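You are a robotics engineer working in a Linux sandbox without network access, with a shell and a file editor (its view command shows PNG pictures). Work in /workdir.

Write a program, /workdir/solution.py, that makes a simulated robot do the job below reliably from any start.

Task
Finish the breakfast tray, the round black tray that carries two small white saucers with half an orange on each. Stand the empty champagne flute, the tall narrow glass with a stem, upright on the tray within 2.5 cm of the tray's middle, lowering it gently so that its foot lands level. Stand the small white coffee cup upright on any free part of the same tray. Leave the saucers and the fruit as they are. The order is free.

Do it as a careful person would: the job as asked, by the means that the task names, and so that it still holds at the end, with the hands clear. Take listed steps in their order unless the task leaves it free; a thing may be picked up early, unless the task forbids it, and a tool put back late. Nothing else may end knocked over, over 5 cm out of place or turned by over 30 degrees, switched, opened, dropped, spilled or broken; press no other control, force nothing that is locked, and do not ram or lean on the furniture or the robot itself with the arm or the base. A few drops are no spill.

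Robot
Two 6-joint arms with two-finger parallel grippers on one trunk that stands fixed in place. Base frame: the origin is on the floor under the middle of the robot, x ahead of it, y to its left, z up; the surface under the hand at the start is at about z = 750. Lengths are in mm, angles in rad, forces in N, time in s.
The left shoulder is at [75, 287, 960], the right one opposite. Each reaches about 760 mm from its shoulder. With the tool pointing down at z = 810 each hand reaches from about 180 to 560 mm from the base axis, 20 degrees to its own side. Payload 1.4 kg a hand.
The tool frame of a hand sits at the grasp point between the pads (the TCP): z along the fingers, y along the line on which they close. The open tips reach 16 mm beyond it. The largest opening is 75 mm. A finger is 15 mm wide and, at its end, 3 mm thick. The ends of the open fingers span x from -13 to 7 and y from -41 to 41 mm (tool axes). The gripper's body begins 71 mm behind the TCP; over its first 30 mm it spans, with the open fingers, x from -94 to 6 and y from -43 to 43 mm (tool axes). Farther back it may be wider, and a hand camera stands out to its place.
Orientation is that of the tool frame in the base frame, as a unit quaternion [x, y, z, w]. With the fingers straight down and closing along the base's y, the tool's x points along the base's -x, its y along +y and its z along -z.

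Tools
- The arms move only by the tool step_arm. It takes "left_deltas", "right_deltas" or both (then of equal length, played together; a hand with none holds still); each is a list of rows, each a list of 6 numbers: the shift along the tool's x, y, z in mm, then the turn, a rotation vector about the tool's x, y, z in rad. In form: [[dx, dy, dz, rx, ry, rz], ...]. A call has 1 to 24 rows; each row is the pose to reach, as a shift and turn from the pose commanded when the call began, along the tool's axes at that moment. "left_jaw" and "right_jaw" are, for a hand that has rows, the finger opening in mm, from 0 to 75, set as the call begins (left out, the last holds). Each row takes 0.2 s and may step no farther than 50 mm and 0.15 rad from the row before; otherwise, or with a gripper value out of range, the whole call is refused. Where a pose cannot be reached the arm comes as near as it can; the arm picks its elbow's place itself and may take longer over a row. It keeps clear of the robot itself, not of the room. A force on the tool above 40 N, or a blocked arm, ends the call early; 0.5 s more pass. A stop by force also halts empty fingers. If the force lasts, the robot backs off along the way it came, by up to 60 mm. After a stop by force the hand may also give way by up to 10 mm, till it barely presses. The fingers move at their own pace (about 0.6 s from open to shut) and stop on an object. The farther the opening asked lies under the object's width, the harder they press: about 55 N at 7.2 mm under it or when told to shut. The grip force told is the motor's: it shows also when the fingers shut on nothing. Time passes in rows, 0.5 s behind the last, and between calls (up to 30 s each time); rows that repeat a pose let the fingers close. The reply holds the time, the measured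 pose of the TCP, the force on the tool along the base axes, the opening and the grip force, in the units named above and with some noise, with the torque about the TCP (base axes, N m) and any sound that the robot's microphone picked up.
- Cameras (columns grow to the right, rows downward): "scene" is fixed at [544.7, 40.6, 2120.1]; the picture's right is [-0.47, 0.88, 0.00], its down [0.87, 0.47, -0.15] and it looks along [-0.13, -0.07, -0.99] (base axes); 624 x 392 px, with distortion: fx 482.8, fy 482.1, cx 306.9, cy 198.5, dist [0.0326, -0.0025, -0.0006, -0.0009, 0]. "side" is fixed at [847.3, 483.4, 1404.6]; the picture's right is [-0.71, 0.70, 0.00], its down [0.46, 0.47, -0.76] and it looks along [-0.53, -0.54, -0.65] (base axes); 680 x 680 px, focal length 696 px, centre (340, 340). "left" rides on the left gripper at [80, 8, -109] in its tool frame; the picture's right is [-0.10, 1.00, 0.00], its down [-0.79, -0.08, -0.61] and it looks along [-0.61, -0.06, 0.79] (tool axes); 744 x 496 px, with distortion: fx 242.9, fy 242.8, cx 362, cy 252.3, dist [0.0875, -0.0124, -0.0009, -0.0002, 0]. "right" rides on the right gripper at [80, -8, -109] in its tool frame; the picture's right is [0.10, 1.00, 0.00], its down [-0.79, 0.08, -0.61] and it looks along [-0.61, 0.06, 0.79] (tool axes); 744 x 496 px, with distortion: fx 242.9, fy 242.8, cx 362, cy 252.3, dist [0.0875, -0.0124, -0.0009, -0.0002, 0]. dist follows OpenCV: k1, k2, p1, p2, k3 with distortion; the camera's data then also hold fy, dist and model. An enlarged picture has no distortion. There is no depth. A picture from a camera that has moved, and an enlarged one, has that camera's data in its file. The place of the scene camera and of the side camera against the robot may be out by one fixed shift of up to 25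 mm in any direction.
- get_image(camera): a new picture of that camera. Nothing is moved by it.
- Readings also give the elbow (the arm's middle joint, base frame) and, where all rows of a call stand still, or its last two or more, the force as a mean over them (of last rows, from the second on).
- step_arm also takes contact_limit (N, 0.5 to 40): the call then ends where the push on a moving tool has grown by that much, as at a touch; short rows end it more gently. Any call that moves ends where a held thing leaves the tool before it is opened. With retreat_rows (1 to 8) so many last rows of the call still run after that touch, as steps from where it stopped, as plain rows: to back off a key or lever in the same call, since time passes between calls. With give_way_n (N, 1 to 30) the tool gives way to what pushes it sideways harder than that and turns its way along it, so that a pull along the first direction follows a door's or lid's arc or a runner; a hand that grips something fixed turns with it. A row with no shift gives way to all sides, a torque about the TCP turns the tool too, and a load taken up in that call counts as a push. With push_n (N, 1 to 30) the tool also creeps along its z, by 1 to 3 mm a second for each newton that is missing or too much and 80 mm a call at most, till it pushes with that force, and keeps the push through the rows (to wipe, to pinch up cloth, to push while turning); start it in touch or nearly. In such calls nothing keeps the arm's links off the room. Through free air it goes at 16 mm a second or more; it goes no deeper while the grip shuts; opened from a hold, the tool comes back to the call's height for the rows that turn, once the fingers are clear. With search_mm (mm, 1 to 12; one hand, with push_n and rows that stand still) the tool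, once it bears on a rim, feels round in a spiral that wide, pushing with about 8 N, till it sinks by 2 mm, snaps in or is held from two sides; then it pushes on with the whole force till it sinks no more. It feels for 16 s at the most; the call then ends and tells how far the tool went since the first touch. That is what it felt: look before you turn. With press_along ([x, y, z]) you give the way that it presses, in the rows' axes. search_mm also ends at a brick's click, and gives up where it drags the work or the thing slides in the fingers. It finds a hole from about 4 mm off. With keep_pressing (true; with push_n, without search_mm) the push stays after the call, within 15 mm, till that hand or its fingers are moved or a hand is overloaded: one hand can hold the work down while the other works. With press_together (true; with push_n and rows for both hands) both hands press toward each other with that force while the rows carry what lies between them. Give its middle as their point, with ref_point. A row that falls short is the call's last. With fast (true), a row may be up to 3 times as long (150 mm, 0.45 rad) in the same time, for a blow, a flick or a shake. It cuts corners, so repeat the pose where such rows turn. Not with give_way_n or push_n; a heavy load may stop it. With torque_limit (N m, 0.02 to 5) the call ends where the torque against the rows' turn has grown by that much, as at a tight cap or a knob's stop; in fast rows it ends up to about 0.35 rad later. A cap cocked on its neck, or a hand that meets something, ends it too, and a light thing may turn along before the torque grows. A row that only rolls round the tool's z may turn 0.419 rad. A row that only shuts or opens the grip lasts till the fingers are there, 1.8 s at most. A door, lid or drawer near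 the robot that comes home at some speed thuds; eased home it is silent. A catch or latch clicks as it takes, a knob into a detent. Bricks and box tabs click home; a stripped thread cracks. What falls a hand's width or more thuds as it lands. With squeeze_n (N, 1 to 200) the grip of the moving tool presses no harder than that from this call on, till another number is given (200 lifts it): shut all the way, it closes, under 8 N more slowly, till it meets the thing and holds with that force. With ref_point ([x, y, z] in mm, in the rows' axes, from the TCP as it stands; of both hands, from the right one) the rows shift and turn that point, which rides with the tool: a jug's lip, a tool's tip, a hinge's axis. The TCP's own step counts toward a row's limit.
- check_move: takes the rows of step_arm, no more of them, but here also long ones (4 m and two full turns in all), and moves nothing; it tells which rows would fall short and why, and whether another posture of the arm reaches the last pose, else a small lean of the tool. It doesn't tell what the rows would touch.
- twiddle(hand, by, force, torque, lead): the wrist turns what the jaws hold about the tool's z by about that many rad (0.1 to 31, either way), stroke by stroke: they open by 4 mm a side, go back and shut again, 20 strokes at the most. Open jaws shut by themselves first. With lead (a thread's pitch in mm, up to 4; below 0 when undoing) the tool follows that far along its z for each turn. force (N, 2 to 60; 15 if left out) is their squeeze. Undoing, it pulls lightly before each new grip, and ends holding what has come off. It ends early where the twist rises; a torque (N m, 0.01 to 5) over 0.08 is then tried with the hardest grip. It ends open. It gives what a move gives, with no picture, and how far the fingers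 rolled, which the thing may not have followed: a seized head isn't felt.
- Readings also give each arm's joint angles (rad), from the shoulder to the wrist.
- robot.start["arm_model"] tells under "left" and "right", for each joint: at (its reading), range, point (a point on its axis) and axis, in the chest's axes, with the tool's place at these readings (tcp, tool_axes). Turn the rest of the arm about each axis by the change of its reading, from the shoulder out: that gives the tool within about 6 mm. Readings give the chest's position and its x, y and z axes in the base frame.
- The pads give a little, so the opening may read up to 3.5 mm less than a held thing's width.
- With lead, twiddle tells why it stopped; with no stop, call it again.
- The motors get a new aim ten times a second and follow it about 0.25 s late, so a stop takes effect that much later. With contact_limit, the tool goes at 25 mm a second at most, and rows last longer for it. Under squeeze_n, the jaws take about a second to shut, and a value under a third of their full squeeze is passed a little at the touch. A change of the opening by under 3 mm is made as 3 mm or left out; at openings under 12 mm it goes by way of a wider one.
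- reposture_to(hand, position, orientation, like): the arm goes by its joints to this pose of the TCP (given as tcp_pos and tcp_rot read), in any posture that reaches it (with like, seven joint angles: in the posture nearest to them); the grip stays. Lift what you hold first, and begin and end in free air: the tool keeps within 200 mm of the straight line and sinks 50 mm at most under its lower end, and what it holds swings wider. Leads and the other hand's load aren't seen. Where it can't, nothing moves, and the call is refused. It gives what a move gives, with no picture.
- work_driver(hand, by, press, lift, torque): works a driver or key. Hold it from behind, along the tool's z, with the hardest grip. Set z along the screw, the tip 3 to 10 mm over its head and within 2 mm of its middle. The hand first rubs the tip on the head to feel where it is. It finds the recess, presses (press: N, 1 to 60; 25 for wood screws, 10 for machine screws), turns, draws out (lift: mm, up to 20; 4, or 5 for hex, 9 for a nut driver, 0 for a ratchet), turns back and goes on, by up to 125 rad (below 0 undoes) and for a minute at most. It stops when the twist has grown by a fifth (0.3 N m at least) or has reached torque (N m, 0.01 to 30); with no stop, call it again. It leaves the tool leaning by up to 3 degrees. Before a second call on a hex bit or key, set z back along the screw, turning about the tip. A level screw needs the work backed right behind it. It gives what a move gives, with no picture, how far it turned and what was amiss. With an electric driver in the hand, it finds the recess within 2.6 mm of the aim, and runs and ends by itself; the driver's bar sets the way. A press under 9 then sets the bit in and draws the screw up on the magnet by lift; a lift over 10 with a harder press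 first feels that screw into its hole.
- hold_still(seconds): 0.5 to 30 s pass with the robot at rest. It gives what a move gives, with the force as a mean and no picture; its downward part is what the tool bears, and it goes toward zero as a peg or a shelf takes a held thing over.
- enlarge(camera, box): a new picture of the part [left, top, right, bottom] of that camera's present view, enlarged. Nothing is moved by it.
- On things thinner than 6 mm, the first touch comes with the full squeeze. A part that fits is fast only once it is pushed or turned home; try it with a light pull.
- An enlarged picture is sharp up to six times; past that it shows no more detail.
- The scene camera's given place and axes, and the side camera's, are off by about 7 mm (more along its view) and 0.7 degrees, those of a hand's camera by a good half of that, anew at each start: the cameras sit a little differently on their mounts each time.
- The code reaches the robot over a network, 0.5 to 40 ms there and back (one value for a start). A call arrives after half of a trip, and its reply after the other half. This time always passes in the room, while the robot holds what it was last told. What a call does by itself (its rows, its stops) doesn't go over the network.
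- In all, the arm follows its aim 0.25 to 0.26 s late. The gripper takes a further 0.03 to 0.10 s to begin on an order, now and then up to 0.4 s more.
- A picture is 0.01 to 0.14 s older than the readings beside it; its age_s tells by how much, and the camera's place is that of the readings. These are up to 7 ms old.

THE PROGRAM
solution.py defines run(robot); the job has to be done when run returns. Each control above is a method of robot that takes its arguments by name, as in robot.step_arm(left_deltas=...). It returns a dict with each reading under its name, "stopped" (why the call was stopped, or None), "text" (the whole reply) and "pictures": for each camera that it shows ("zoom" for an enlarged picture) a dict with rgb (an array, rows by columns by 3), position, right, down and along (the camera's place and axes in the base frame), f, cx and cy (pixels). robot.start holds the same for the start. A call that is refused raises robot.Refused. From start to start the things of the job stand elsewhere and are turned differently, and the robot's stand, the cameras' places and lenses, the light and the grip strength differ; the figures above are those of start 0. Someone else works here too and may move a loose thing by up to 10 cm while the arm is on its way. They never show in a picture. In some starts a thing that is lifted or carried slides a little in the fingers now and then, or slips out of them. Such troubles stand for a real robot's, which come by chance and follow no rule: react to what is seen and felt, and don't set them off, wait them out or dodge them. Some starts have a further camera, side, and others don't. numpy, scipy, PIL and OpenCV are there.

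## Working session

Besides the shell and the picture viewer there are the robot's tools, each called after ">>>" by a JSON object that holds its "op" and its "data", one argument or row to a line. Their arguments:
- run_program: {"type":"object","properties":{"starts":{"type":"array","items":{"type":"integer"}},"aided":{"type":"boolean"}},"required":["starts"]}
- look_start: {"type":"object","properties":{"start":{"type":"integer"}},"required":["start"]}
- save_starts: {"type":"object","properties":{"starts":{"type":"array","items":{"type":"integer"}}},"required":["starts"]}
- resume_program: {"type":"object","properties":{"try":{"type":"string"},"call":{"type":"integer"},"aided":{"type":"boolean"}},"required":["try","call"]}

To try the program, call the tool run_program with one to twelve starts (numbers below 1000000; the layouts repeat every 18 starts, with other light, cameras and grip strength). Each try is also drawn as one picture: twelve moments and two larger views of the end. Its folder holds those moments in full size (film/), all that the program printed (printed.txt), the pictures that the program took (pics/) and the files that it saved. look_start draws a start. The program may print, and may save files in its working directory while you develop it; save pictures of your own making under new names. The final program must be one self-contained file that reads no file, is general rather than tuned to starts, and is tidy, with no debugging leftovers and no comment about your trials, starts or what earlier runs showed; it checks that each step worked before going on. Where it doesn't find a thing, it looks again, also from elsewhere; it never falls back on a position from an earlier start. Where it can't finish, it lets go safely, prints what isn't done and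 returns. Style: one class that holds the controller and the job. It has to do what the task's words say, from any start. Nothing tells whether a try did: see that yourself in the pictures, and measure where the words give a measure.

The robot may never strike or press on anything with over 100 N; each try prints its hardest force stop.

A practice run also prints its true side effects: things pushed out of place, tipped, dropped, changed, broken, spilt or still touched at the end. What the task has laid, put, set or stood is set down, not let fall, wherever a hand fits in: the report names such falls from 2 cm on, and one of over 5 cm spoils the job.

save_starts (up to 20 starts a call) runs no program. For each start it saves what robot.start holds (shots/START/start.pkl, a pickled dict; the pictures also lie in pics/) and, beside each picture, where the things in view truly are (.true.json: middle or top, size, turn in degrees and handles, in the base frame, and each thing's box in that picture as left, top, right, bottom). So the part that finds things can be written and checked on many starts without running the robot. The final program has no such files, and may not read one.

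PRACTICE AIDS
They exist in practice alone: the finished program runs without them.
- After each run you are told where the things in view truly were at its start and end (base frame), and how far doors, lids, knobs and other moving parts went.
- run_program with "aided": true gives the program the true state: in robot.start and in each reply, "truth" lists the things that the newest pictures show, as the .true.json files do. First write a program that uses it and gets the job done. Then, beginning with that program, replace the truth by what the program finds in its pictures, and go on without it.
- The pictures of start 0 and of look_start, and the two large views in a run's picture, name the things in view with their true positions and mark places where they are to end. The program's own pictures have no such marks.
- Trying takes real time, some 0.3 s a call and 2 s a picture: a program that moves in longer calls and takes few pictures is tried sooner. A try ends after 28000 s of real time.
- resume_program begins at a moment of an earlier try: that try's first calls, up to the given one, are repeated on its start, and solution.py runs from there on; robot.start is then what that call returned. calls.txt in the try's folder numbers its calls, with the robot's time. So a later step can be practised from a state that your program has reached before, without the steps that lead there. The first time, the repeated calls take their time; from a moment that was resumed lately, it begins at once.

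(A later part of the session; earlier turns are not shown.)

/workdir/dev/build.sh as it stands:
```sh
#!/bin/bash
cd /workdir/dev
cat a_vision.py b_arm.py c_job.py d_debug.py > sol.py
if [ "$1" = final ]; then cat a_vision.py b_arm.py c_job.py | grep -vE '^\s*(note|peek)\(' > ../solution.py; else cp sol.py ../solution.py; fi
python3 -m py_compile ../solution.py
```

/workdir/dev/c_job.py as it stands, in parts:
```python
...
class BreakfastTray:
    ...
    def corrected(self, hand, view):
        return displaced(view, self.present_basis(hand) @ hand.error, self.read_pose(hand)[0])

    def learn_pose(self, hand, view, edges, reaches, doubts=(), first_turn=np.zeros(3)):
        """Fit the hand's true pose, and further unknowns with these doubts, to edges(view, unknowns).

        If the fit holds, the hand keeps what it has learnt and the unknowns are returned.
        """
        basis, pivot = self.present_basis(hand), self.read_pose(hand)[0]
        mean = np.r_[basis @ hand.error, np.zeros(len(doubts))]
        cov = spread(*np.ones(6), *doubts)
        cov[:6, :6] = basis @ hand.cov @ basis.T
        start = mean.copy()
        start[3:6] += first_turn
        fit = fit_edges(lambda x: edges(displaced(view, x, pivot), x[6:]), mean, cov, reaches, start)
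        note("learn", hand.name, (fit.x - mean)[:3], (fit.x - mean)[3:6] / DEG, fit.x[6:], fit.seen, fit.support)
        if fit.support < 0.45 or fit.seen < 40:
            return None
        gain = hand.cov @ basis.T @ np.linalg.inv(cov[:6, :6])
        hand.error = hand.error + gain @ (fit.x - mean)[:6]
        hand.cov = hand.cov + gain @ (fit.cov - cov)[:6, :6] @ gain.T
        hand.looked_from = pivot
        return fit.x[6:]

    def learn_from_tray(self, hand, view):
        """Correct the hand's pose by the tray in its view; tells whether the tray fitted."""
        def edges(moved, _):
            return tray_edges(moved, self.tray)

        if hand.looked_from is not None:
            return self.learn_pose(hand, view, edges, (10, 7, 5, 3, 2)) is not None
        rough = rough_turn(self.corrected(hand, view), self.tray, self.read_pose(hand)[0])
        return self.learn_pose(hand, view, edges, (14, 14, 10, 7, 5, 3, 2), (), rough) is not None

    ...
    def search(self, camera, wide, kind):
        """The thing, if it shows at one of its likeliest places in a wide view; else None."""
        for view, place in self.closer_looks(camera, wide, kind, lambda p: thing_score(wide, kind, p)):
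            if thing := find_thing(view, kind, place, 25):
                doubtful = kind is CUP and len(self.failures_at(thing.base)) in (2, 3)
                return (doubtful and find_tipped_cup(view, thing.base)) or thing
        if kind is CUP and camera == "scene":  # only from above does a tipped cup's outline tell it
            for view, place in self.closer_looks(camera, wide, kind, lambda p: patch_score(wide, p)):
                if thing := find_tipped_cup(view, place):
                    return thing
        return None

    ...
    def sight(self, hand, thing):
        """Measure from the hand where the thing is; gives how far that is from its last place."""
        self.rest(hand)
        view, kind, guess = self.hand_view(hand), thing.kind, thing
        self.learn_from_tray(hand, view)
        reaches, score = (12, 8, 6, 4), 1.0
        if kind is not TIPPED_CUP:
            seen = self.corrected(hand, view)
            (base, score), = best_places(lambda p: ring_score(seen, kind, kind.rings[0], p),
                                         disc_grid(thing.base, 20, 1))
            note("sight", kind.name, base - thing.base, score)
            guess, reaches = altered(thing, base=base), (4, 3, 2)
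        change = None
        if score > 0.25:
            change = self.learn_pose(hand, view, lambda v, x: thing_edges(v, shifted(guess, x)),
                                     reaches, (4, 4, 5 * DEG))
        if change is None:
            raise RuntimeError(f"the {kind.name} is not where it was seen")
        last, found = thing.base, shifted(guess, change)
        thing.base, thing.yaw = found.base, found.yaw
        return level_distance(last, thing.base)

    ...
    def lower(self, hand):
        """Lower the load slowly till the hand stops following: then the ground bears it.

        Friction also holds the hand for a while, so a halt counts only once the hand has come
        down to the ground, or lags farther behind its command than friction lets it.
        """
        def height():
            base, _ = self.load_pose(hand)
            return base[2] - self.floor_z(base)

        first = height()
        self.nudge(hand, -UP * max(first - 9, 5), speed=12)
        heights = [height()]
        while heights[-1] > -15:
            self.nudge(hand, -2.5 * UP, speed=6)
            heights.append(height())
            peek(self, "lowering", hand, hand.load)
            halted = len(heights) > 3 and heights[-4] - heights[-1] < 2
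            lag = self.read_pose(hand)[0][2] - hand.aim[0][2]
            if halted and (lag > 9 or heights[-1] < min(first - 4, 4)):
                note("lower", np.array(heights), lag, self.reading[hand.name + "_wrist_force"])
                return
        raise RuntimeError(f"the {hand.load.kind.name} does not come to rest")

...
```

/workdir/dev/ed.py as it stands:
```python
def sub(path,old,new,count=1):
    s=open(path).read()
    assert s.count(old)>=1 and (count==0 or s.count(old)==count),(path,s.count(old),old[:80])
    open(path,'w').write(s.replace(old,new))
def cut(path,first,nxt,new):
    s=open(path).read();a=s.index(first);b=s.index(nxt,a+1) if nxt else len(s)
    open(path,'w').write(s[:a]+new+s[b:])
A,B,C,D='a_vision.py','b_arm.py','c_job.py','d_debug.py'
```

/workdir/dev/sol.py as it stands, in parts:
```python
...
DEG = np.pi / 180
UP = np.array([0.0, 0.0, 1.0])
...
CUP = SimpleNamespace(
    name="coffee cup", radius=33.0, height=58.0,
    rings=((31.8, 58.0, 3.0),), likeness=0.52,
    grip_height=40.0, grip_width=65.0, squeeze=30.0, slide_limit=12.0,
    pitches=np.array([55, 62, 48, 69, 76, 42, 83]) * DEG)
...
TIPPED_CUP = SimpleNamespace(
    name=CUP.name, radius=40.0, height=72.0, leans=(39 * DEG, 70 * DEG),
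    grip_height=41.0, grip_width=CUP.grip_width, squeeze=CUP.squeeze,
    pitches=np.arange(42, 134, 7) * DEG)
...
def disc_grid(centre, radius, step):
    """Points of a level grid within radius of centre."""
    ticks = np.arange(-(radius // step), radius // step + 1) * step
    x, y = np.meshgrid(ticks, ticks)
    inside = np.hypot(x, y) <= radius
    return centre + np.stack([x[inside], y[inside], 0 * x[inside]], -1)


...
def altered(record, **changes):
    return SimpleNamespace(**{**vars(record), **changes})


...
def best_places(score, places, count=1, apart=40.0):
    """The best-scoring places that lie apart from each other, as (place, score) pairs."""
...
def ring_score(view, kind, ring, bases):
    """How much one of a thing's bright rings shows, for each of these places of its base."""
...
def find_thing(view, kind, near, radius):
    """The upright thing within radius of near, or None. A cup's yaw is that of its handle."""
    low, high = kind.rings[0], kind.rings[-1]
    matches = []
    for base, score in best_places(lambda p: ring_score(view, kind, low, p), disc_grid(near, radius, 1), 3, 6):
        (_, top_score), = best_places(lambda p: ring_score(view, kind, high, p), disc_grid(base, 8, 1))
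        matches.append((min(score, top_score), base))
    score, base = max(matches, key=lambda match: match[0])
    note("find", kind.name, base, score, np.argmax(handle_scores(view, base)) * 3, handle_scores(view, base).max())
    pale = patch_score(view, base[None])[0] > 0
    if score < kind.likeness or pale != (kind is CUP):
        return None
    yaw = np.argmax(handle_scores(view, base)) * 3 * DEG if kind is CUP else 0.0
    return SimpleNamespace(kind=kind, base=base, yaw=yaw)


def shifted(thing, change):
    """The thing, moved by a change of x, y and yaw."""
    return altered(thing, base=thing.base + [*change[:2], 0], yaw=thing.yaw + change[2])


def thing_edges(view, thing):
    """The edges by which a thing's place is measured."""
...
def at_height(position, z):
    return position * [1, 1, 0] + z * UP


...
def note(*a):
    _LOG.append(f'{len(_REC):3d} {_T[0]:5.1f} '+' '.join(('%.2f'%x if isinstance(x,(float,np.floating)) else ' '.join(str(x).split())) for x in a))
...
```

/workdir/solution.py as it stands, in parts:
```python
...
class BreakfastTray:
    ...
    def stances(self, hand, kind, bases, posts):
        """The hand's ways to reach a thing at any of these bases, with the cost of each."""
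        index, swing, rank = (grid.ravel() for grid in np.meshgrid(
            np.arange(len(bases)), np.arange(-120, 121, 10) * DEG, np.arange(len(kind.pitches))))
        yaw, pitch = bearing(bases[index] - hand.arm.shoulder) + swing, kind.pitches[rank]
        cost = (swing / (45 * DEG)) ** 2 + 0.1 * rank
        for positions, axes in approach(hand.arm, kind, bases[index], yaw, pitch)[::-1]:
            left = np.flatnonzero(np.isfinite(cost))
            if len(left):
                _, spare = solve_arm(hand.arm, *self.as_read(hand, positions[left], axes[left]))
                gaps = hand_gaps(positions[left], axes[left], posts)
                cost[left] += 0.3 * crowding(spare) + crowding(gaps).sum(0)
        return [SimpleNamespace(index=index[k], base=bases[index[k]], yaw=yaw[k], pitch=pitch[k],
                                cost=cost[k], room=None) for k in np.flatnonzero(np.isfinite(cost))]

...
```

```bash
cd /workdir/dev; cat > /tmp/e.py <<'EOF'
from ed import *
sub(C,'heights[-1] < min(first - 4, 4)','heights[-1] < min(first - 4, 8)')
sub(C,'doubts=(), first_turn=np.zeros(3)):','doubts=(), first_shift=0, first_turn=0):')
sub(C,'''        start[3:6] += first_turn
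''','''        start[:3] += first_shift
        start[3:6] += first_turn
''')
sub(C,'fit.seen < 40:','fit.seen < (40 if hand.looked_from is None else 20):')
cut(C,'''        reaches, score = (12, 8, 6, 4), 1.0''','''        if change is None:''','''        reaches, base, score = (12, 8, 6, 4), thing.base, 1.0
        if kind is not TIPPED_CUP:
            base, score = find_ring(self.corrected(hand, view), thing)
            note("sight", kind.name, base - thing.base, score)
            guess, reaches = altered(thing, base=at_height(base, thing.base[2])), (4, 3, 2)
        change = None
        if score > 0.25:
            change = self.learn_pose(hand, view, lambda v, x: thing_edges(v, shifted(guess, x)),
                                     reaches, (4, 4, 5 * DEG), first_shift=guess.base - base)
''')
sub(C,'''(14, 14, 10, 7, 5, 3, 2), (), rough) is not None''','''(14, 14, 10, 7, 5, 3, 2), first_turn=rough) is not None''')
sub(A,'''def shifted(thing, change):''','''def find_ring(view, thing):
    """Where a thing's lowest ring puts its base in a hand's view, whose height may be a little off."""
    def score(bases):
        return (ring_score(view, thing.kind, thing.kind.rings[0], bases)
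                - 0.02 * np.abs(bases[:, 2] - thing.base[2]))

    layers = [disc_grid(thing.base + rise * UP, 20, 1) for rise in range(-6, 7, 2)]
    return best_places(score, np.vstack(layers))[0]


def shifted(thing, change):''')
sub(A,'return SimpleNamespace(kind=kind, base=base, yaw=yaw)','return SimpleNamespace(kind=kind, base=base, yaw=yaw, faint=score < kind.likeness + 0.1)')
sub(C,'doubtful = kind is CUP and len(','doubtful = kind is CUP and thing.faint and len(')
EOF
python3 - < /tmp/e.py; ./build.sh; grep -h -B1 "not where" ../runs/02[023]*/log.txt | grep -v -e PRINT -e '^--' | awk '{print $3,$NF}' | sort | paste -s;  grep -h " sight " ../runs/02[023]*/log.txt | awk '{print int($NF*10)/10}' | sort | uniq -c | paste -s
```

```text
learn 0.22	learn 0.39	sight -0.01	sight -0.05	sight -0.05	sight -0.07	sight -0.12	sight -0.22	sight 0.01	sight 0.02	sight 0.09	sight 0.10	sight 0.10	sight 0.14	sight 0.16	sight 0.20	sight 0.23	sight 0.24
      1 -0.1	      1 -0.2	      7 0	      4 0.1	      3 0.2	      3 0.5	      3 0.6	     21 0.7	     57 0.8	    136 0.9	     46 1
```

>>> {"op": "run_program", "data": {
  "starts": [201,202,220,238],
  "aided": true
}}

```text
start 201: the program ran to its end; ended at 165 s after 272 calls; force stops 0; side effects: none; picture: runs/024_start201/film.png
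truly, at the start (base frame, mm): champagne flute middle [449.0, -163.0, 852.0], turned -155.0 degrees; round tray middle [480.0, 100.0, 762.0], turned 180.0 degrees; coffee cup middle [255.0, -172.0, 779.0], turned -41.0 degrees; orange half middle [480.0, -5.0, 774.0], turned 180.0 degrees; saucer middle [480.0, -5.0, 756.0], turned 180.0 degrees; orange half middle [480.0, 205.0, 774.0], turned 180.0 degrees; saucer middle [480.0, 205.0, 756.0], turned 180.0 degrees
truly, at the end (base frame, mm): champagne flute middle [489.0, 101.0, 856.0], turned -133.0 degrees; round tray middle [480.0, 100.0, 762.0], turned 180.0 degrees; coffee cup middle [368.0, 107.0, 783.0], turned 123.0 degrees; orange half middle [480.0, 205.0, 774.0], turned 180.0 degrees; saucer middle [480.0, 205.0, 756.0], turned 180.0 degrees
Done: the champagne flute stands in its place on the tray.
Done: the coffee cup stands in its place on the tray.

start 202: the program ran to its end; ended at 177 s after 474 calls; force stops 0; side effects: none; picture: runs/024_start202/film.png
truly, at the start (base frame, mm): champagne flute middle [389.0, -207.0, 852.0], turned -18.0 degrees; round tray middle [480.0, 100.0, 762.0], turned 180.0 degrees; coffee cup middle [235.0, -26.0, 779.0], turned -75.0 degrees; orange half middle [480.0, 205.0, 774.0], turned 180.0 degrees; orange half middle [480.0, -5.0, 774.0], turned 180.0 degrees; saucer middle [480.0, 205.0, 756.0], turned 180.0 degrees; saucer middle [480.0, -5.0, 756.0], turned 180.0 degrees
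truly, at the end (base frame, mm): champagne flute middle [486.0, 101.0, 856.0], turned -10.0 degrees; round tray middle [480.0, 100.0, 762.0], turned 180.0 degrees; coffee cup middle [377.0, 94.0, 783.0], turned 176.0 degrees; orange half middle [480.0, 205.0, 774.0], turned 180.0 degrees; saucer middle [480.0, 205.0, 756.0], turned 180.0 degrees
Done: the champagne flute stands in its place on the tray.
Done: the coffee cup stands in its place on the tray.

start 220: the program ran to its end; ended at 171 s after 465 calls; force stops 0; side effects: none; picture: runs/024_start220/film.png
truly, at the start (base frame, mm): champagne flute middle [389.0, -207.0, 852.0], turned -18.0 degrees; round tray middle [480.0, 100.0, 762.0], turned 180.0 degrees; coffee cup middle [235.0, -26.0, 779.0], turned -75.0 degrees; orange half middle [480.0, 205.0, 774.0], turned 180.0 degrees; orange half middle [480.0, -5.0, 774.0], turned 180.0 degrees; saucer middle [480.0, 205.0, 756.0], turned 180.0 degrees; saucer middle [480.0, -5.0, 756.0], turned 180.0 degrees
truly, at the end (base frame, mm): champagne flute middle [486.0, 101.0, 856.0], turned -12.0 degrees; round tray middle [480.0, 100.0, 762.0], turned 180.0 degrees; coffee cup middle [374.0, 92.0, 783.0], turned 177.0 degrees; orange half middle [480.0, 205.0, 774.0], turned 180.0 degrees; saucer middle [480.0, 205.0, 756.0], turned 180.0 degrees
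Done: the champagne flute stands in its place on the tray.
Done: the coffee cup stands in its place on the tray.

start 238: the program ran to its end; ended at 192 s after 588 calls; force stops 0; side effects: none; picture: runs/024_start238/film.png
truly, at the start (base frame, mm): champagne flute middle [389.0, -207.0, 852.0], turned -18.0 degrees; round tray middle [480.0, 100.0, 762.0], turned 180.0 degrees; coffee cup middle [235.0, -26.0, 779.0], turned -75.0 degrees; orange half middle [480.0, -5.0, 774.0], turned 180.0 degrees; saucer middle [480.0, -5.0, 756.0], turned 180.0 degrees; orange half middle [480.0, 205.0, 774.0], turned 180.0 degrees; saucer middle [480.0, 205.0, 756.0], turned 180.0 degrees
truly, at the end (base frame, mm): champagne flute middle [482.0, 101.0, 856.0], turned -8.0 degrees; round tray middle [480.0, 100.0, 762.0], turned 180.0 degrees; coffee cup middle [374.0, 99.0, 783.0], turned -139.0 degrees; orange half middle [480.0, 205.0, 774.0], turned 180.0 degrees; saucer middle [480.0, 205.0, 756.0], turned 180.0 degrees
Setback: the coffee cup is not where it was seen.
Done: the champagne flute stands in its place on the tray.
Done: the coffee cup stands in its place on the tray.
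```

```bash
cd /workdir/dev; sed -i 's/if score > 0.25:/if score > 0.35:/' c_job.py; ./build.sh; grep -hE " sight |plan|TRUE down" ../runs/024*/log.txt | cut -c11-75 | paste - - ; grep -h -B2 "not where" ../runs/02[023]*/log.txt | grep -B1 -E "learn.* 0\.[0-4][0-9]$" | cut -c1-120; cat > /tmp/q.py <<'EOF'
import glob,re,numpy as np
o=[]
for d in sorted(glob.glob('/workdir/runs/02[0234]*')):
    last=None;flag=False
    for l in open(d+'/log.txt'):
        if 'not where' in l:flag=True
        if 'find coffee' in l and float(l.split(']')[1].split()[0])>0.5:
            p=np.array(re.search(r'\[(.*?)\]',l)[1].split(),float)
            if flag:o.append((d[-3:],round(float(np.linalg.norm(p-last)))))
            last=p;flag=False
print(o)
EOF
python3 /tmp/q.py
```

```text
plan right champagne flute 25.00 22.29 45.24 13 z 39.50 25.00 [[-	sight champagne flute [0. 0. 0.] 0.94
sight champagne flute [0. 0. 0.] 0.94	sight champagne flute [0. 0. 0.] 0.95
TRUE down [7. 0.] z 4.50 est 1.65 tilt 2 est 1.55 w 48.30 20.60	plan right coffee cup 83.00 -28.73 133.19 13 z 39.50 83.00 [[-237
sight coffee cup [-1. 3. 2.] 0.92	sight coffee cup [ 1. -2. 0.] 0.97
sight coffee cup [ 0. -1. 0.] 1.00	TRUE down [-111. 6.] z 6.00 est 6.70 tilt 3 est 0.13 w 64.80 26.7
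plan right champagne flute 25.00 36.07 43.70 13 z 39.50 25.00 [[-	sight champagne flute [1. 0. 0.] 0.94
sight champagne flute [-2. -1. 0.] 1.00	sight champagne flute [ 0. -1. 0.] 1.00
TRUE down [5. 1.] z 4.50 est 1.79 tilt 0 est 1.02 w 50.80 21.00	plan right coffee cup 42.00 139.09 30.17 13 z 39.50 42.00 [[-249,
sight coffee cup [ 2. -1. 0.] 0.88	sight coffee cup [ 3. -1. 0.] 0.88
sight coffee cup [ 2. -1. 0.] 0.93	TRUE down [-106. -9.] z 5.00 est 4.32 tilt 5 est 2.83 w 63.60 28.
plan right champagne flute 25.00 37.53 43.29 13 z 39.50 25.00 [[-	sight champagne flute [ 1. -1. 0.] 0.92
sight champagne flute [-3. -3. 0.] 0.99	sight champagne flute [0. 0. 0.] 1.00
TRUE down [5. 0.] z 4.50 est 2.57 tilt 1 est 1.08 w 50.60 22.80	plan right coffee cup 42.00 136.79 29.38 13 z 39.50 42.00 [[-247,
sight coffee cup [1. 1. 0.] 0.76	sight coffee cup [ 3. -2. 0.] 0.82
sight coffee cup [0. 0. 0.] 0.91	TRUE down [-109. -10.] z 5.00 est 4.41 tilt 4 est 5.35 w 63.80 28
plan right champagne flute 25.00 34.89 44.31 13 z 39.50 25.00 [[-	sight champagne flute [1. 1. 0.] 0.92
sight champagne flute [-2. -3. 0.] 0.99	sight champagne flute [0. 0. 0.] 1.00
TRUE down [3. 0.] z 4.50 est 4.71 tilt 0 est 0.63 w 50.90 21.20	plan right coffee cup 83.00 -38.61 132.69 13 z 39.50 83.00 [[-249
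sight coffee cup [1. 1. 0.] 0.81	sight coffee cup [-12. 12. 0.] -0.06
plan right coffee cup 42.00 105.11 42.69 13 z 39.50 42.00 [[-238,	sight coffee cup [2. 1. 0.] 0.83
sight coffee cup [-1. 4. 0.] 0.84	sight coffee cup [-1. 1. 0.] 0.82
TRUE down [-105. -1.] z 5.00 est 4.96 tilt 1 est 0.95 w 63.60 27.	
213 160.3 sight coffee cup [11. -1. 0.] 0.55
213 160.3 learn right [ 0.3 -0. -0.3] [ 0.1 -0. 0.1] [-2.1 -1.6 0. ] 120 0.39
--
656 202.9 learn left [-0.4 5.7 -1.1] [0.5 0.3 0.2] [] 14 0.99
656 202.9 learn left [-1. -2.1 0.6] [-0. -0.2 -0.2] [0.7 1.5 0.3] 59 0.22
[('100', 74), ('103', 77), ('105', 79), ('106', 96), ('108', 82), ('112', 1), ('113', 92), ('114', 64), ('115', 63), ('120', 61), ('147', 77), ('202', 0), ('202', 0), ('202', 0), ('203', 61), ('205', 70), ('206', 91), ('209', 76), ('238', 72)]
```

>>> {"op": "run_program", "data": {
  "starts": [300,301,302,303,304,305,306,307,308,309,310,311]
}}

```text
start 300: the program ran to its end; ended at 180 s after 230 calls; force stops 0; side effects: none; picture: runs/025_start300/film.png
truly, at the start (base frame, mm): champagne flute middle [600.0, -123.0, 852.0], turned 178.0 degrees; round tray middle [580.0, 150.0, 762.0], turned 180.0 degrees; coffee cup middle [450.0, -140.0, 779.0], turned -164.0 degrees; orange half middle [580.0, 255.0, 774.0], turned 180.0 degrees; orange half middle [580.0, 45.0, 774.0], turned 180.0 degrees; saucer middle [580.0, 255.0, 756.0], turned 180.0 degrees; saucer middle [580.0, 45.0, 756.0], turned 180.0 degrees
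truly, at the end (base frame, mm): champagne flute middle [583.0, 149.0, 856.0], turned -169.0 degrees; round tray middle [580.0, 150.0, 762.0], turned 180.0 degrees; coffee cup middle [472.0, 148.0, 783.0], turned -135.0 degrees
Setback: the coffee cup is not where it was seen.
Done: the champagne flute stands in its place on the tray.
Done: the coffee cup stands in its place on the tray.

start 301: the program ran to its end; ended at 233 s after 222 calls; force stops 0; side effects: none; picture: runs/025_start301/film.png
truly, at the start (base frame, mm): champagne flute middle [602.0, -168.0, 852.0], turned 100.0 degrees; round tray middle [530.0, 100.0, 762.0], turned 180.0 degrees; coffee cup middle [434.0, -179.0, 779.0], turned 178.0 degrees; orange half middle [530.0, 205.0, 774.0], turned 180.0 degrees; saucer middle [530.0, 205.0, 756.0], turned 180.0 degrees; orange half middle [530.0, -5.0, 774.0], turned 180.0 degrees; saucer middle [530.0, -5.0, 756.0], turned 180.0 degrees
truly, at the end (base frame, mm): champagne flute middle [537.0, 103.0, 856.0], turned 127.0 degrees; round tray middle [530.0, 100.0, 762.0], turned 180.0 degrees; coffee cup middle [423.0, 100.0, 783.0], turned -146.0 degrees; orange half middle [530.0, 205.0, 774.0], turned 180.0 degrees; saucer middle [530.0, 205.0, 756.0], turned 180.0 degrees
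Setback: the champagne flute has slid in the fingers.
Done: the champagne flute stands in its place on the tray.
Done: the coffee cup stands in its place on the tray.

start 302: the program ran to its end; ended at 160 s after 157 calls; force stops 0; side effects: none; picture: runs/025_start302/film.png
truly, at the start (base frame, mm): champagne flute middle [492.0, -225.0, 852.0], turned 135.0 degrees; round tray middle [580.0, 50.0, 762.0], turned 180.0 degrees; coffee cup middle [375.0, -242.0, 779.0], turned 129.0 degrees; orange half middle [580.0, 155.0, 774.0], turned 180.0 degrees; saucer middle [580.0, 155.0, 756.0], turned 180.0 degrees; orange half middle [580.0, -55.0, 774.0], turned 180.0 degrees; saucer middle [580.0, -55.0, 756.0], turned 180.0 degrees
truly, at the end (base frame, mm): champagne flute middle [582.0, 48.0, 856.0], turned -172.0 degrees; round tray middle [580.0, 50.0, 762.0], turned 180.0 degrees; coffee cup middle [476.0, 38.0, 783.0], turned 177.0 degrees
Done: the champagne flute stands in its place on the tray.
Done: the coffee cup stands in its place on the tray.

start 303: the program ran to its end; ended at 161 s after 158 calls; force stops 0; side effects: none; picture: runs/025_start303/film.png
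truly, at the start (base frame, mm): champagne flute middle [497.0, -132.0, 852.0], turned 122.0 degrees; round tray middle [480.0, 100.0, 762.0], turned 180.0 degrees; coffee cup middle [302.0, -198.0, 779.0], turned -115.0 degrees; orange half middle [480.0, 205.0, 774.0], turned 180.0 degrees; saucer middle [480.0, 205.0, 756.0], turned 180.0 degrees; orange half middle [480.0, -5.0, 774.0], turned 180.0 degrees; saucer middle [480.0, -5.0, 756.0], turned 180.0 degrees
truly, at the end (base frame, mm): champagne flute middle [487.0, 104.0, 856.0], turned 147.0 degrees; round tray middle [480.0, 100.0, 762.0], turned 180.0 degrees; coffee cup middle [376.0, 98.0, 783.0], turned -123.0 degrees; orange half middle [480.0, 205.0, 774.0], turned 180.0 degrees; saucer middle [480.0, 205.0, 756.0], turned 180.0 degrees
Done: the champagne flute stands in its place on the tray.
Done: the coffee cup stands in its place on the tray.

start 304: the program ran to its end; ended at 160 s after 180 calls; force stops 0; side effects: none; picture: runs/025_start304/film.png
truly, at the start (base frame, mm): champagne flute middle [506.0, -260.0, 852.0], turned 154.0 degrees; round tray middle [530.0, 50.0, 762.0], turned 180.0 degrees; coffee cup middle [303.0, -232.0, 779.0], turned 23.0 degrees; orange half middle [530.0, 155.0, 774.0], turned 180.0 degrees; orange half middle [530.0, -55.0, 774.0], turned 180.0 degrees; saucer middle [530.0, 155.0, 756.0], turned 180.0 degrees; saucer middle [530.0, -55.0, 756.0], turned 180.0 degrees
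truly, at the end (base frame, mm): champagne flute middle [535.0, 51.0, 856.0], turned -174.0 degrees; round tray middle [530.0, 50.0, 762.0], turned 180.0 degrees; coffee cup middle [436.0, 59.0, 783.0], turned 43.0 degrees
Done: the champagne flute stands in its place on the tray.
Done: the coffee cup stands in its place on the tray.

start 305: the program ran to its end; ended at 334 s after 599 calls; force stops 0; side effects: none; picture: runs/025_start305/film.png
truly, at the start (base frame, mm): champagne flute middle [517.0, -238.0, 852.0], turned 1.0 degrees; round tray middle [480.0, 50.0, 762.0], turned 180.0 degrees; coffee cup middle [245.0, -255.0, 779.0], turned 165.0 degrees; orange half middle [480.0, -55.0, 774.0], turned 180.0 degrees; orange half middle [480.0, 155.0, 774.0], turned 180.0 degrees; saucer middle [480.0, -55.0, 756.0], turned 180.0 degrees; saucer middle [480.0, 155.0, 756.0], turned 180.0 degrees
truly, at the end (base frame, mm): champagne flute middle [487.0, 52.0, 856.0], turned 35.0 degrees; round tray middle [480.0, 50.0, 762.0], turned 180.0 degrees; coffee cup middle [372.0, 48.0, 783.0], turned -150.0 degrees
Setback: the coffee cup has slid in the fingers.
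Setback: the coffee cup has slid in the fingers.
Setback: the coffee cup has slid in the fingers.
Done: the champagne flute stands in its place on the tray.
Done: the coffee cup stands in its place on the tray.

start 306: the program ran to its end; ended at 161 s after 184 calls; force stops 0; side effects: none; picture: runs/025_start306/film.png
truly, at the start (base frame, mm): champagne flute middle [421.0, -202.0, 852.0], turned -179.0 degrees; round tray middle [480.0, 50.0, 762.0], turned 180.0 degrees; coffee cup middle [282.0, -207.0, 779.0], turned -138.0 degrees; orange half middle [480.0, 155.0, 774.0], turned 180.0 degrees; orange half middle [480.0, -55.0, 774.0], turned 180.0 degrees; saucer middle [480.0, 155.0, 756.0], turned 180.0 degrees; saucer middle [480.0, -55.0, 756.0], turned 180.0 degrees
truly, at the end (base frame, mm): champagne flute middle [486.0, 49.0, 856.0], turned -164.0 degrees; round tray middle [480.0, 50.0, 762.0], turned 180.0 degrees; coffee cup middle [372.0, 35.0, 783.0], turned -180.0 degrees
Done: the champagne flute stands in its place on the tray.
Done: the coffee cup stands in its place on the tray.

start 307: the program ran to its end; ended at 350 s after 330 calls; force stops 0; side effects: none; picture: runs/025_start307/film.png
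truly, at the start (base frame, mm): champagne flute middle [444.0, -128.0, 852.0], turned -136.0 degrees; round tray middle [480.0, 150.0, 762.0], turned -180.0 degrees; coffee cup middle [336.0, -140.0, 779.0], turned -95.0 degrees; orange half middle [480.0, 45.0, 774.0], turned 180.0 degrees; saucer middle [480.0, 45.0, 756.0], turned 180.0 degrees; orange half middle [480.0, 255.0, 774.0], turned 180.0 degrees; saucer middle [480.0, 255.0, 756.0], turned 180.0 degrees
truly, at the end (base frame, mm): champagne flute middle [486.0, 153.0, 856.0], turned -136.0 degrees; round tray middle [480.0, 150.0, 762.0], turned 180.0 degrees; coffee cup middle [374.0, 144.0, 783.0], turned -132.0 degrees; orange half middle [480.0, 255.0, 774.0], turned 180.0 degrees; saucer middle [480.0, 255.0, 756.0], turned 180.0 degrees
Setback: the champagne flute has slid in the fingers.
Setback: the champagne flute has slid in the fingers.
Setback: stopped in row 5 (right hand): the held thing left the tool; the commanded pose is now the measured one.
Done: the champagne flute stands in its place on the tray.
Done: the coffee cup stands in its place on the tray.

start 308: the program ran to its end; ended at 161 s after 159 calls; force stops 0; side effects: none; picture: runs/025_start308/film.png
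truly, at the start (base frame, mm): champagne flute middle [589.0, -154.0, 852.0], turned 140.0 degrees; round tray middle [530.0, 100.0, 762.0], turned 180.0 degrees; coffee cup middle [339.0, -198.0, 779.0], turned 153.0 degrees; orange half middle [530.0, -5.0, 774.0], turned 180.0 degrees; saucer middle [530.0, -5.0, 756.0], turned 180.0 degrees; orange half middle [530.0, 205.0, 774.0], turned 180.0 degrees; saucer middle [530.0, 205.0, 756.0], turned 180.0 degrees
truly, at the end (base frame, mm): champagne flute middle [536.0, 102.0, 856.0], turned 164.0 degrees; round tray middle [530.0, 100.0, 762.0], turned 180.0 degrees; coffee cup middle [420.0, 82.0, 783.0], turned 177.0 degrees; orange half middle [530.0, 205.0, 774.0], turned 180.0 degrees
Done: the champagne flute stands in its place on the tray.
Done: the coffee cup stands in its place on the tray.

start 309: the program ran to its end; ended at 230 s after 396 calls; force stops 0; side effects: none; picture: runs/025_start309/film.png
truly, at the start (base frame, mm): champagne flute middle [449.0, -163.0, 852.0], turned -155.0 degrees; round tray middle [480.0, 100.0, 762.0], turned 180.0 degrees; coffee cup middle [255.0, -172.0, 779.0], turned -41.0 degrees; orange half middle [480.0, 205.0, 774.0], turned 180.0 degrees; orange half middle [480.0, -5.0, 774.0], turned 180.0 degrees; saucer middle [480.0, 205.0, 756.0], turned 180.0 degrees; saucer middle [480.0, -5.0, 756.0], turned 180.0 degrees
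truly, at the end (base frame, mm): champagne flute middle [486.0, 100.0, 856.0], turned -134.0 degrees; round tray middle [480.0, 100.0, 762.0], turned 180.0 degrees; coffee cup middle [392.0, 123.0, 783.0], turned 22.0 degrees; orange half middle [480.0, 205.0, 774.0], turned 180.0 degrees; saucer middle [480.0, 205.0, 756.0], turned 180.0 degrees
Setback: the champagne flute has slid in the fingers.
Done: the champagne flute stands in its place on the tray.
Done: the coffee cup stands in its place on the tray.

start 310: the program ran to its end; ended at 171 s after 437 calls; force stops 0; side effects: none; picture: runs/025_start310/film.png
truly, at the start (base frame, mm): champagne flute middle [389.0, -207.0, 852.0], turned -18.0 degrees; round tray middle [480.0, 100.0, 762.0], turned 180.0 degrees; coffee cup middle [235.0, -26.0, 779.0], turned -75.0 degrees; orange half middle [480.0, 205.0, 774.0], turned 180.0 degrees; saucer middle [480.0, 205.0, 756.0], turned 180.0 degrees; orange half middle [480.0, -5.0, 774.0], turned 180.0 degrees; saucer middle [480.0, -5.0, 756.0], turned 180.0 degrees
truly, at the end (base frame, mm): champagne flute middle [484.0, 100.0, 856.0], turned -9.0 degrees; round tray middle [480.0, 100.0, 762.0], turned 180.0 degrees; coffee cup middle [376.0, 89.0, 783.0], turned 176.0 degrees; orange half middle [480.0, 205.0, 774.0], turned 180.0 degrees; saucer middle [480.0, 205.0, 756.0], turned 180.0 degrees
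Done: the champagne flute stands in its place on the tray.
Done: the coffee cup stands in its place on the tray.

start 311: the program ran to its end; ended at 166 s after 156 calls; force stops 0; side effects: none; picture: runs/025_start311/film.png
truly, at the start (base frame, mm): champagne flute middle [579.0, -162.0, 852.0], turned -158.0 degrees; round tray middle [530.0, 100.0, 762.0], turned 180.0 degrees; coffee cup middle [416.0, -214.0, 779.0], turned -151.0 degrees; orange half middle [530.0, 205.0, 774.0], turned 180.0 degrees; saucer middle [530.0, 205.0, 756.0], turned 180.0 degrees; orange half middle [530.0, -5.0, 774.0], turned 180.0 degrees; saucer middle [530.0, -5.0, 756.0], turned 180.0 degrees
truly, at the end (base frame, mm): champagne flute middle [539.0, 102.0, 856.0], turned -133.0 degrees; round tray middle [530.0, 100.0, 762.0], turned 180.0 degrees; coffee cup middle [423.0, 95.0, 783.0], turned -135.0 degrees
Done: the champagne flute stands in its place on the tray.
Done: the coffee cup stands in its place on the tray.
```

```bash
cd /workdir/runs; for s in 301 305 307 309; do echo == $s; grep -E "slip|Setback|lower|plan" 025_start$s/log.txt | grep -E -B2 -A1 "Setback" | cut -c1-150; done
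```

```text
== 301
 40  28.2 plan right champagne flute 25.00 15.32 41.73 13 z 39.50 25.00 [[73, -269], [78, -211], [85, -132], [93, -52], [96, -14], [48, -7], [0, 0]]
 63  66.5 slip [ 0.4 2.1 -45.3] [-1.1 0.9] 0.75
 63  66.5 PRINT Setback: the champagne flute has slid in the fingers.
 75  79.5 lower [ 0.5 1.1 1.7 1.3 1.1 -0.3 -2.3 -3.4 -3.8 -3.9] -0.21 [0.7, 0.9, 1.8]
== 305
102  57.8 slip [0.1 0. 0.1] [-0.1 2.2] 0.58
104  59.3 slip [ 0. 0.2 -24.9] [ 1.5 -3.9] 0.69
104  59.3 PRINT Setback: the coffee cup has slid in the fingers.
114  69.6 lower [11.9 9. 6.7 4. 4. 3.9 3. ] 7.72 [-1.0, -0.1, 7.1]
--
252 116.2 slip [ 1.3 0.4 -11.9] [-0.6 -5.4] 0.75
254 117.4 slip [ 1.1 0.4 -12.2] [-0.5 -5.4] 0.73
254 117.4 PRINT Setback: the coffee cup has slid in the fingers.
262 128.7 lower [12.3 9.6 7.4 5.1 4.9 4.6 3.7] 7.25 [-2.0, 0.4, 7.9]
377 137.9 plan right coffee cup 76.00 1.67 17.01 13 z 39.50 76.00 [[-186, -264], [-192, -209], [-198, -155], [-203, -101], [-201, -99], [-108, -24], [
392 173.9 slip [ 1.8 0.9 -13.4] [ 0.3 -5.7] 0.74
392 173.9 PRINT Setback: the coffee cup has slid in the fingers.
402 185.2 lower [12.7 9.6 6.6 4.3 4. 3.5 2.8] 6.80 [-2.0, 0.7, 6.5]
== 307
 64  65.6 slip [ 4.8 1.6 -1.6] [0.4 0.4] 0.76
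 66  66.8 slip [ 4.3 -0.1 -47.6] [-0.6 1.6] 0.81
 66  66.8 PRINT Setback: the champagne flute has slid in the fingers.
 81  82.5 lower [ 2.1 5.3 2.9 0.7 -0.4 -0.4 -0.9 -0.8 -0.9 -1.1 -0.9] 10.02 [0.3, 0.6, 4.0]
114  97.1 plan right champagne flute 25.00 47.33 45.87 13 z 39.50 25.00 [[-39, -248], [-84, -217], [-129, -186], [-174, -155], [-219, -124], [-197, -1
137 136.7 slip [ -2.6 0.5 -39.6] [0.4 1.3] 0.79
137 136.7 PRINT Setback: the champagne flute has slid in the fingers.
149 149.7 lower [ 2. 1.3 0.8 -1.3 -1.5 -1.8 -1.8 -1.7 -1.6 -1.6] 11.18 [0.1, 0.3, 3.8]
--
234 230.8 lower [14.6 10.8 8.8 6.6 4.8 2.2 -0.7 -2.1 -2.2 -1.8] 2.01 [-0.5, 1.2, 0.4]
249 246.3 plan right coffee cup 55.00 71.22 23.25 13 z 39.50 55.00 [[-146, -277], [-161, -232], [-175, -188], [-190, -143], [-204, -98], [-202, -96], 
272 279.9 PRINT Setback: stopped in row 5 (right hand): the held thing left the tool; the commanded pose is now the measured one.
286 291.5 plan right coffee cup 55.00 51.00 23.25 13 z 39.50 55.00 [[-138, -273], [-130, -230], [-123, -187], [-100, -57], [-100, -47], [-102, 0]]
== 309
 72  26.6 plan right champagne flute 25.00 22.94 45.47 13 z 39.50 25.00 [[-31, -263], [-77, -230], [-124, -197], [-170, -165], [-216, -132], [-189, -1
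 94  63.6 slip [ 0.9 -0.5 -41.1] [-0.9 1.9] 0.77
 94  63.6 PRINT Setback: the champagne flute has slid in the fingers.
106  76.3 lower [ 1.4 0.1 -1.4 -1.7 -1.9 -2.2 -2.4 -2.4 -2.4 -2.3] 10.62 [-1.5, 0.6, 4.7]
```

```bash
cd /workdir/dev; mkdir -p v3; cp a_vision.py b_arm.py c_job.py v3/; ./build.sh final; cd ..; wc solution.py; grep -nE "note\(|peek\(|keep\(|truth|open\(|pickle|sleep|debug|trial|start [0-9]" solution.py; awk 'length>100{print FILENAME":"FNR": "length}' solution.py | paste -s; python3 -m pyflakes solution.py 2>&1 | head; python3 - <<'EOF'
import ast,re,collections
src=open('/workdir/solution.py').read();t=ast.parse(src)
names=collections.Counter(re.findall(r'[A-Za-z_]\w*',src))
for n in ast.walk(t):
    if isinstance(n,ast.FunctionDef):
        if names[n.name]<2:print('unused def',n.name)
        st={x.id for x in ast.walk(n) if isinstance(x,ast.Name) and isinstance(x.ctx,ast.Store)}|{a.arg for a in n.args.args}
        ld={x.id for x in ast.walk(n) if isinstance(x,ast.Name) and isinstance(x.ctx,ast.Load)}
        u=st-ld-{'_','self'}
        if u:print('unused in',n.name,u)
    if isinstance(n,ast.keyword) and n.arg and names[n.arg]<2:print('kw once',n.arg)
for n in t.body:
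    if isinstance(n,ast.Assign):
        for x in ast.walk(n.targets[0]):
            if isinstance(x,ast.Name) and names[x.id]<2:print('unused const',x.id)
EOF
grep -n "#" solution.py | grep -v -- "-----"
```

```text
 1381  7920 68119 solution.py
solution.py:171: 101	solution.py:249: 101	solution.py:311: 107	solution.py:332: 107	solution.py:333: 101	solution.py:340: 106	solution.py:341: 106	solution.py:358: 108	solution.py:371: 111	solution.py:372: 103	solution.py:383: 103	solution.py:415: 113	solution.py:488: 103	solution.py:528: 106	solution.py:582: 107	solution.py:608: 108	solution.py:610: 109	solution.py:752: 105	solution.py:765: 103	solution.py:775: 102	solution.py:795: 103	solution.py:831: 102	solution.py:842: 101	solution.py:859: 105	solution.py:919: 103	solution.py:921: 102	solution.py:924: 101	solution.py:1016: 103	solution.py:1018: 104	solution.py:1050: 109	solution.py:1068: 103	solution.py:1108: 102	solution.py:1201: 101	solution.py:1205: 108	solution.py:1210: 103	solution.py:1218: 105	solution.py:1256: 106	solution.py:1313: 102	solution.py:1363: 101	solution.py:1370: 102
python3.13: No module named pyflakes
unused def __init__
kw once returnPoints
kw once dtype
kw once squeeze_n
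23:TRAVEL_Z = 1020.0  # a hand at this height passes over everything on the table
27:HAND_CAMERA = np.array([80.0, 0.0, -109.0])  # in the tool frame
28:BODY_MARGINS = (13, 3)  # room between a hand and the robot's body: wanted, and needed
33:# rings: radius, height and width of the bright bands by which a thing is seen.
34:# slide_limit: how far it may slide down in the fingers before it needs a new grip.
45:# A cup that leans on its handle or lies on its tapered side. Its base is the ground under the grip.
50:CUP_PROFILE = ((20.0, 0.0), (32.5, 27.0), (33.0, 58.0))  # radius, height
53:# Outline of the open finger on the tool's +y side, as its own camera sees it (tool frame).
57:# What parts a hand's true pose from its reading: six joint offsets, a shift of the tool, the
58:# fixed camera's shift against the robot, and a shift and turn that change along the way.
62:# How far each joint trails its command: by a load and by friction, both per mm of the joint's
63:# level distance from the tool, and by friction regardless of it.
923:        if kind is CUP and camera == "scene":  # only from above does a tipped cup's outline tell it
980:        if FLUTE.name not in self.things:  # it may stand there unseen
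1044:            return  # the other hand would have no room to watch
1321:        self.failed_picks.append(plan.pick)  # till it has worked
```

```bash
cd /workdir/dev; cp ../solution.py /tmp/final_a.py; cat > /tmp/e.py <<'EOF'
from ed import *
import tokenize,io,re
# docstrings and comments by hand
sub(A,'"""Where a thing\'s lowest ring puts its base in a hand\'s view, whose height may be a little off."""','"""Where a thing\'s lowest ring puts its base, in a view whose height may be a little off."""')
sub(C,'"""The hand\'s ways' ,'"""The hand\'s ways',0)
sub(C,'''        if kind is CUP and camera == "scene":  # only from above does a tipped cup's outline tell it''','''        if kind is CUP and camera == "scene":  # a tipped cup is known by its outline from above''')
for f in (A,B,C):
    out=[]
    for l in open(f).read().split('\n'):
        if len(l)>100 and not re.match(r'\s*(note|peek)\(',l):
            if '"""' in l: print('DOC',l);out.append(l);continue
            # break at the shallowest comma / keyword inside brackets
            stack=[];cands=[];q=None
            for i,ch in enumerate(l):
                if q:
                    if ch==q:q=None
                    continue
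                if ch=='"':q=ch
                elif ch in'([{':stack.append(i)
                elif ch in')]}':
                    if stack:stack.pop()
                elif stack and l[stack[-1]]!='[' or stack and l[stack[-1]-1] in ' (':
                    if l[i:i+2]==', ':cands.append((len(stack),0,-i,i+1,stack[-1]+1))
                    elif l[i:i+5]==' for ':cands.append((len(stack),-1,-i,i,stack[-1]+1))
                    elif l[i:i+3] in(' + ',' - '):cands.append((len(stack),1,-i,i,stack[-1]+1))
            ok=[c for c in cands if c[3]<=100 and c[4]+len(l[c[3]:].strip())<=100]
            if not ok: print('HAND',l);out.append(l);continue
            c=min(ok);new=[l[:c[3]],' '*c[4]+l[c[3]:].strip()];out+=new;print('\n'.join(new))
        else: out.append(l)
    open(f,'w').write('\n'.join(out))
EOF
python3 - < /tmp/e.py
```

```text
    return (np.clip(values, -0.3, 1) * seen).sum(-1) / np.maximum(seen.sum(-1),
                                                                  0.5 * seen.shape[-1])
                                            sample(view.cool, white) - sample(view.cool,
                                                                              fruit)) / 2)
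        inside += np.clip(sample(view.pale, pixels - gap) - sample(view.pale, pixels + gap) - 0.5,
                          -1, 0.6)
    rings = [outline(view, base + height * tilt[:, 2], radius, 48, tilt)
             for radius, height in CUP_PROFILE]
    hull = cv2.convexHull(np.float32(np.vstack([pixels for pixels, _ in rings])),
                          returnPoints=False)
    near = circle(48) @ tilt.T @ (view.eye
                                  - base) > 0.5 * np.linalg.norm((view.eye - base) @ tilt[:, :2])
    return [edge(view, "pale", middle + rays / nearness.max(1, keepdims=True),
                 sides[nearness.argmax(1)]),
    return seen_mean(view, outer,
                     (sample(view.pale, inner).min(1)[:, None] - sample(view.pale, outer)) / 3)
    for base, score in best_places(lambda p: ring_score(view, kind, low, p),
                                   disc_grid(near, radius, 1), 3, 6):
        (_, top_score), = best_places(lambda p: ring_score(view, kind, high, p),
                                      disc_grid(base, 8, 1))
        scores = seen_mean(view, pixels,
                           (sample(view.pale, pixels - gap) - sample(view.pale, pixels + gap)) / 2)
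        miss = weight * np.c_[positions - chain.tcp, turn_vector(axes @ chain.tool.transpose(0, 2,
                                                                                             1))]
    parts = [((-8, 7, side * half, side * (half + 4), 16),
              (-64, 7, side * half, side * (half + 28), -71))
    rays = np.linspace(pose[0] + pose[1] @ HAND_CAMERA,
                       thing.base + height * UP + radius * circle(12), 40)
    reach = np.minimum(level_distance(position, arm.shoulder),
                       np.interp(pitch / DEG, (55, 70), (475, 415)))
    return at_height(arm.shoulder + reach[..., None] * heading(out),
                     TRAVEL_Z), tool_axes(out + swing, pitch)
DOC         """Work off the joints' friction till the hand is at the pose, most of all across the fingers."""
DOC         """Whether the arm reaches these poses in turn, also when margin nearer to the robot's body."""
        return at_height(hand.arm.shoulder + reach * heading(yaw), TRAVEL_Z), tool_axes(yaw,
                                                                                        70 * DEG)
DOC         """A new view: the whole picture, or the part of the view wide that holds the points around."""
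DOC         """Fit the hand's true pose, and further unknowns with these doubts, to edges(view, unknowns).
        fit = fit_edges(lambda x: edges(displaced(view, x, pivot), x[6:]), mean, cov, reaches,
                        start)
        return self.learn_pose(hand, view, edges, (14, 14, 10, 7, 5, 3, 2),
                               first_turn=rough) is not None
        for view, place in self.closer_looks(camera, wide, kind,
                                             lambda p: thing_score(wide, kind, p)):
                doubtful = kind is CUP and thing.faint and len(self.failures_at(thing.base)) in (2,
                                                                                                 3)
            for view, place in self.closer_looks(camera, wide, kind,
                                                 lambda p: patch_score(wide, p)):
DOC         """What speaks against a stance for picking up: a blocked view, a failure, the cup's handle."""
        cost = 10 * sum(abs(failed.yaw - pick.yaw) < 15 * DEG
                        for failed in self.failures_at(pick.base))
HAND                 cost = pick.cost + place.cost + spot_costs[place.index] + self.place_cost(thing, pick, place)
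DOC         """The plan with each of the good ways to carry the thing that keep the hand off the others."""
                choices.append((first.cost + sum(100 if p is None else p.cost for p in later),
                                first))
DOC         """Bring the other hand to look at the tray from across the carrier's way; gives its view."""
            pose = at_height(self.tray.centre - distance * heading(yaw),
                             TRAVEL_Z), tool_axes(yaw, 52 * DEG)
                if self.learn_from_tray(watcher, view) and self.can_follow(plan.hand,
                                                                           plan.route[:-2]):
        view = self.picture(watcher.name, wide,
                            base + 60 * np.vstack([np.eye(3), -np.eye(3)]) - 15 * UP)
        way = soft_way(self.read_pose(hand), self.as_read(hand, *self.level_pose(hand, base, yaw)),
                       speed)
            self.settle(hand, self.level_pose(hand, plan.place.base + height * UP, plan.place.yaw),
                        2)
DOC         """Work in rounds. Each begins with free hands and a new look, which also checks the last."""
HAND                 if (self.is_done(FLUTE) and self.is_done(CUP)) or idle_rounds > 1 or rounds_left <= 3:
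```

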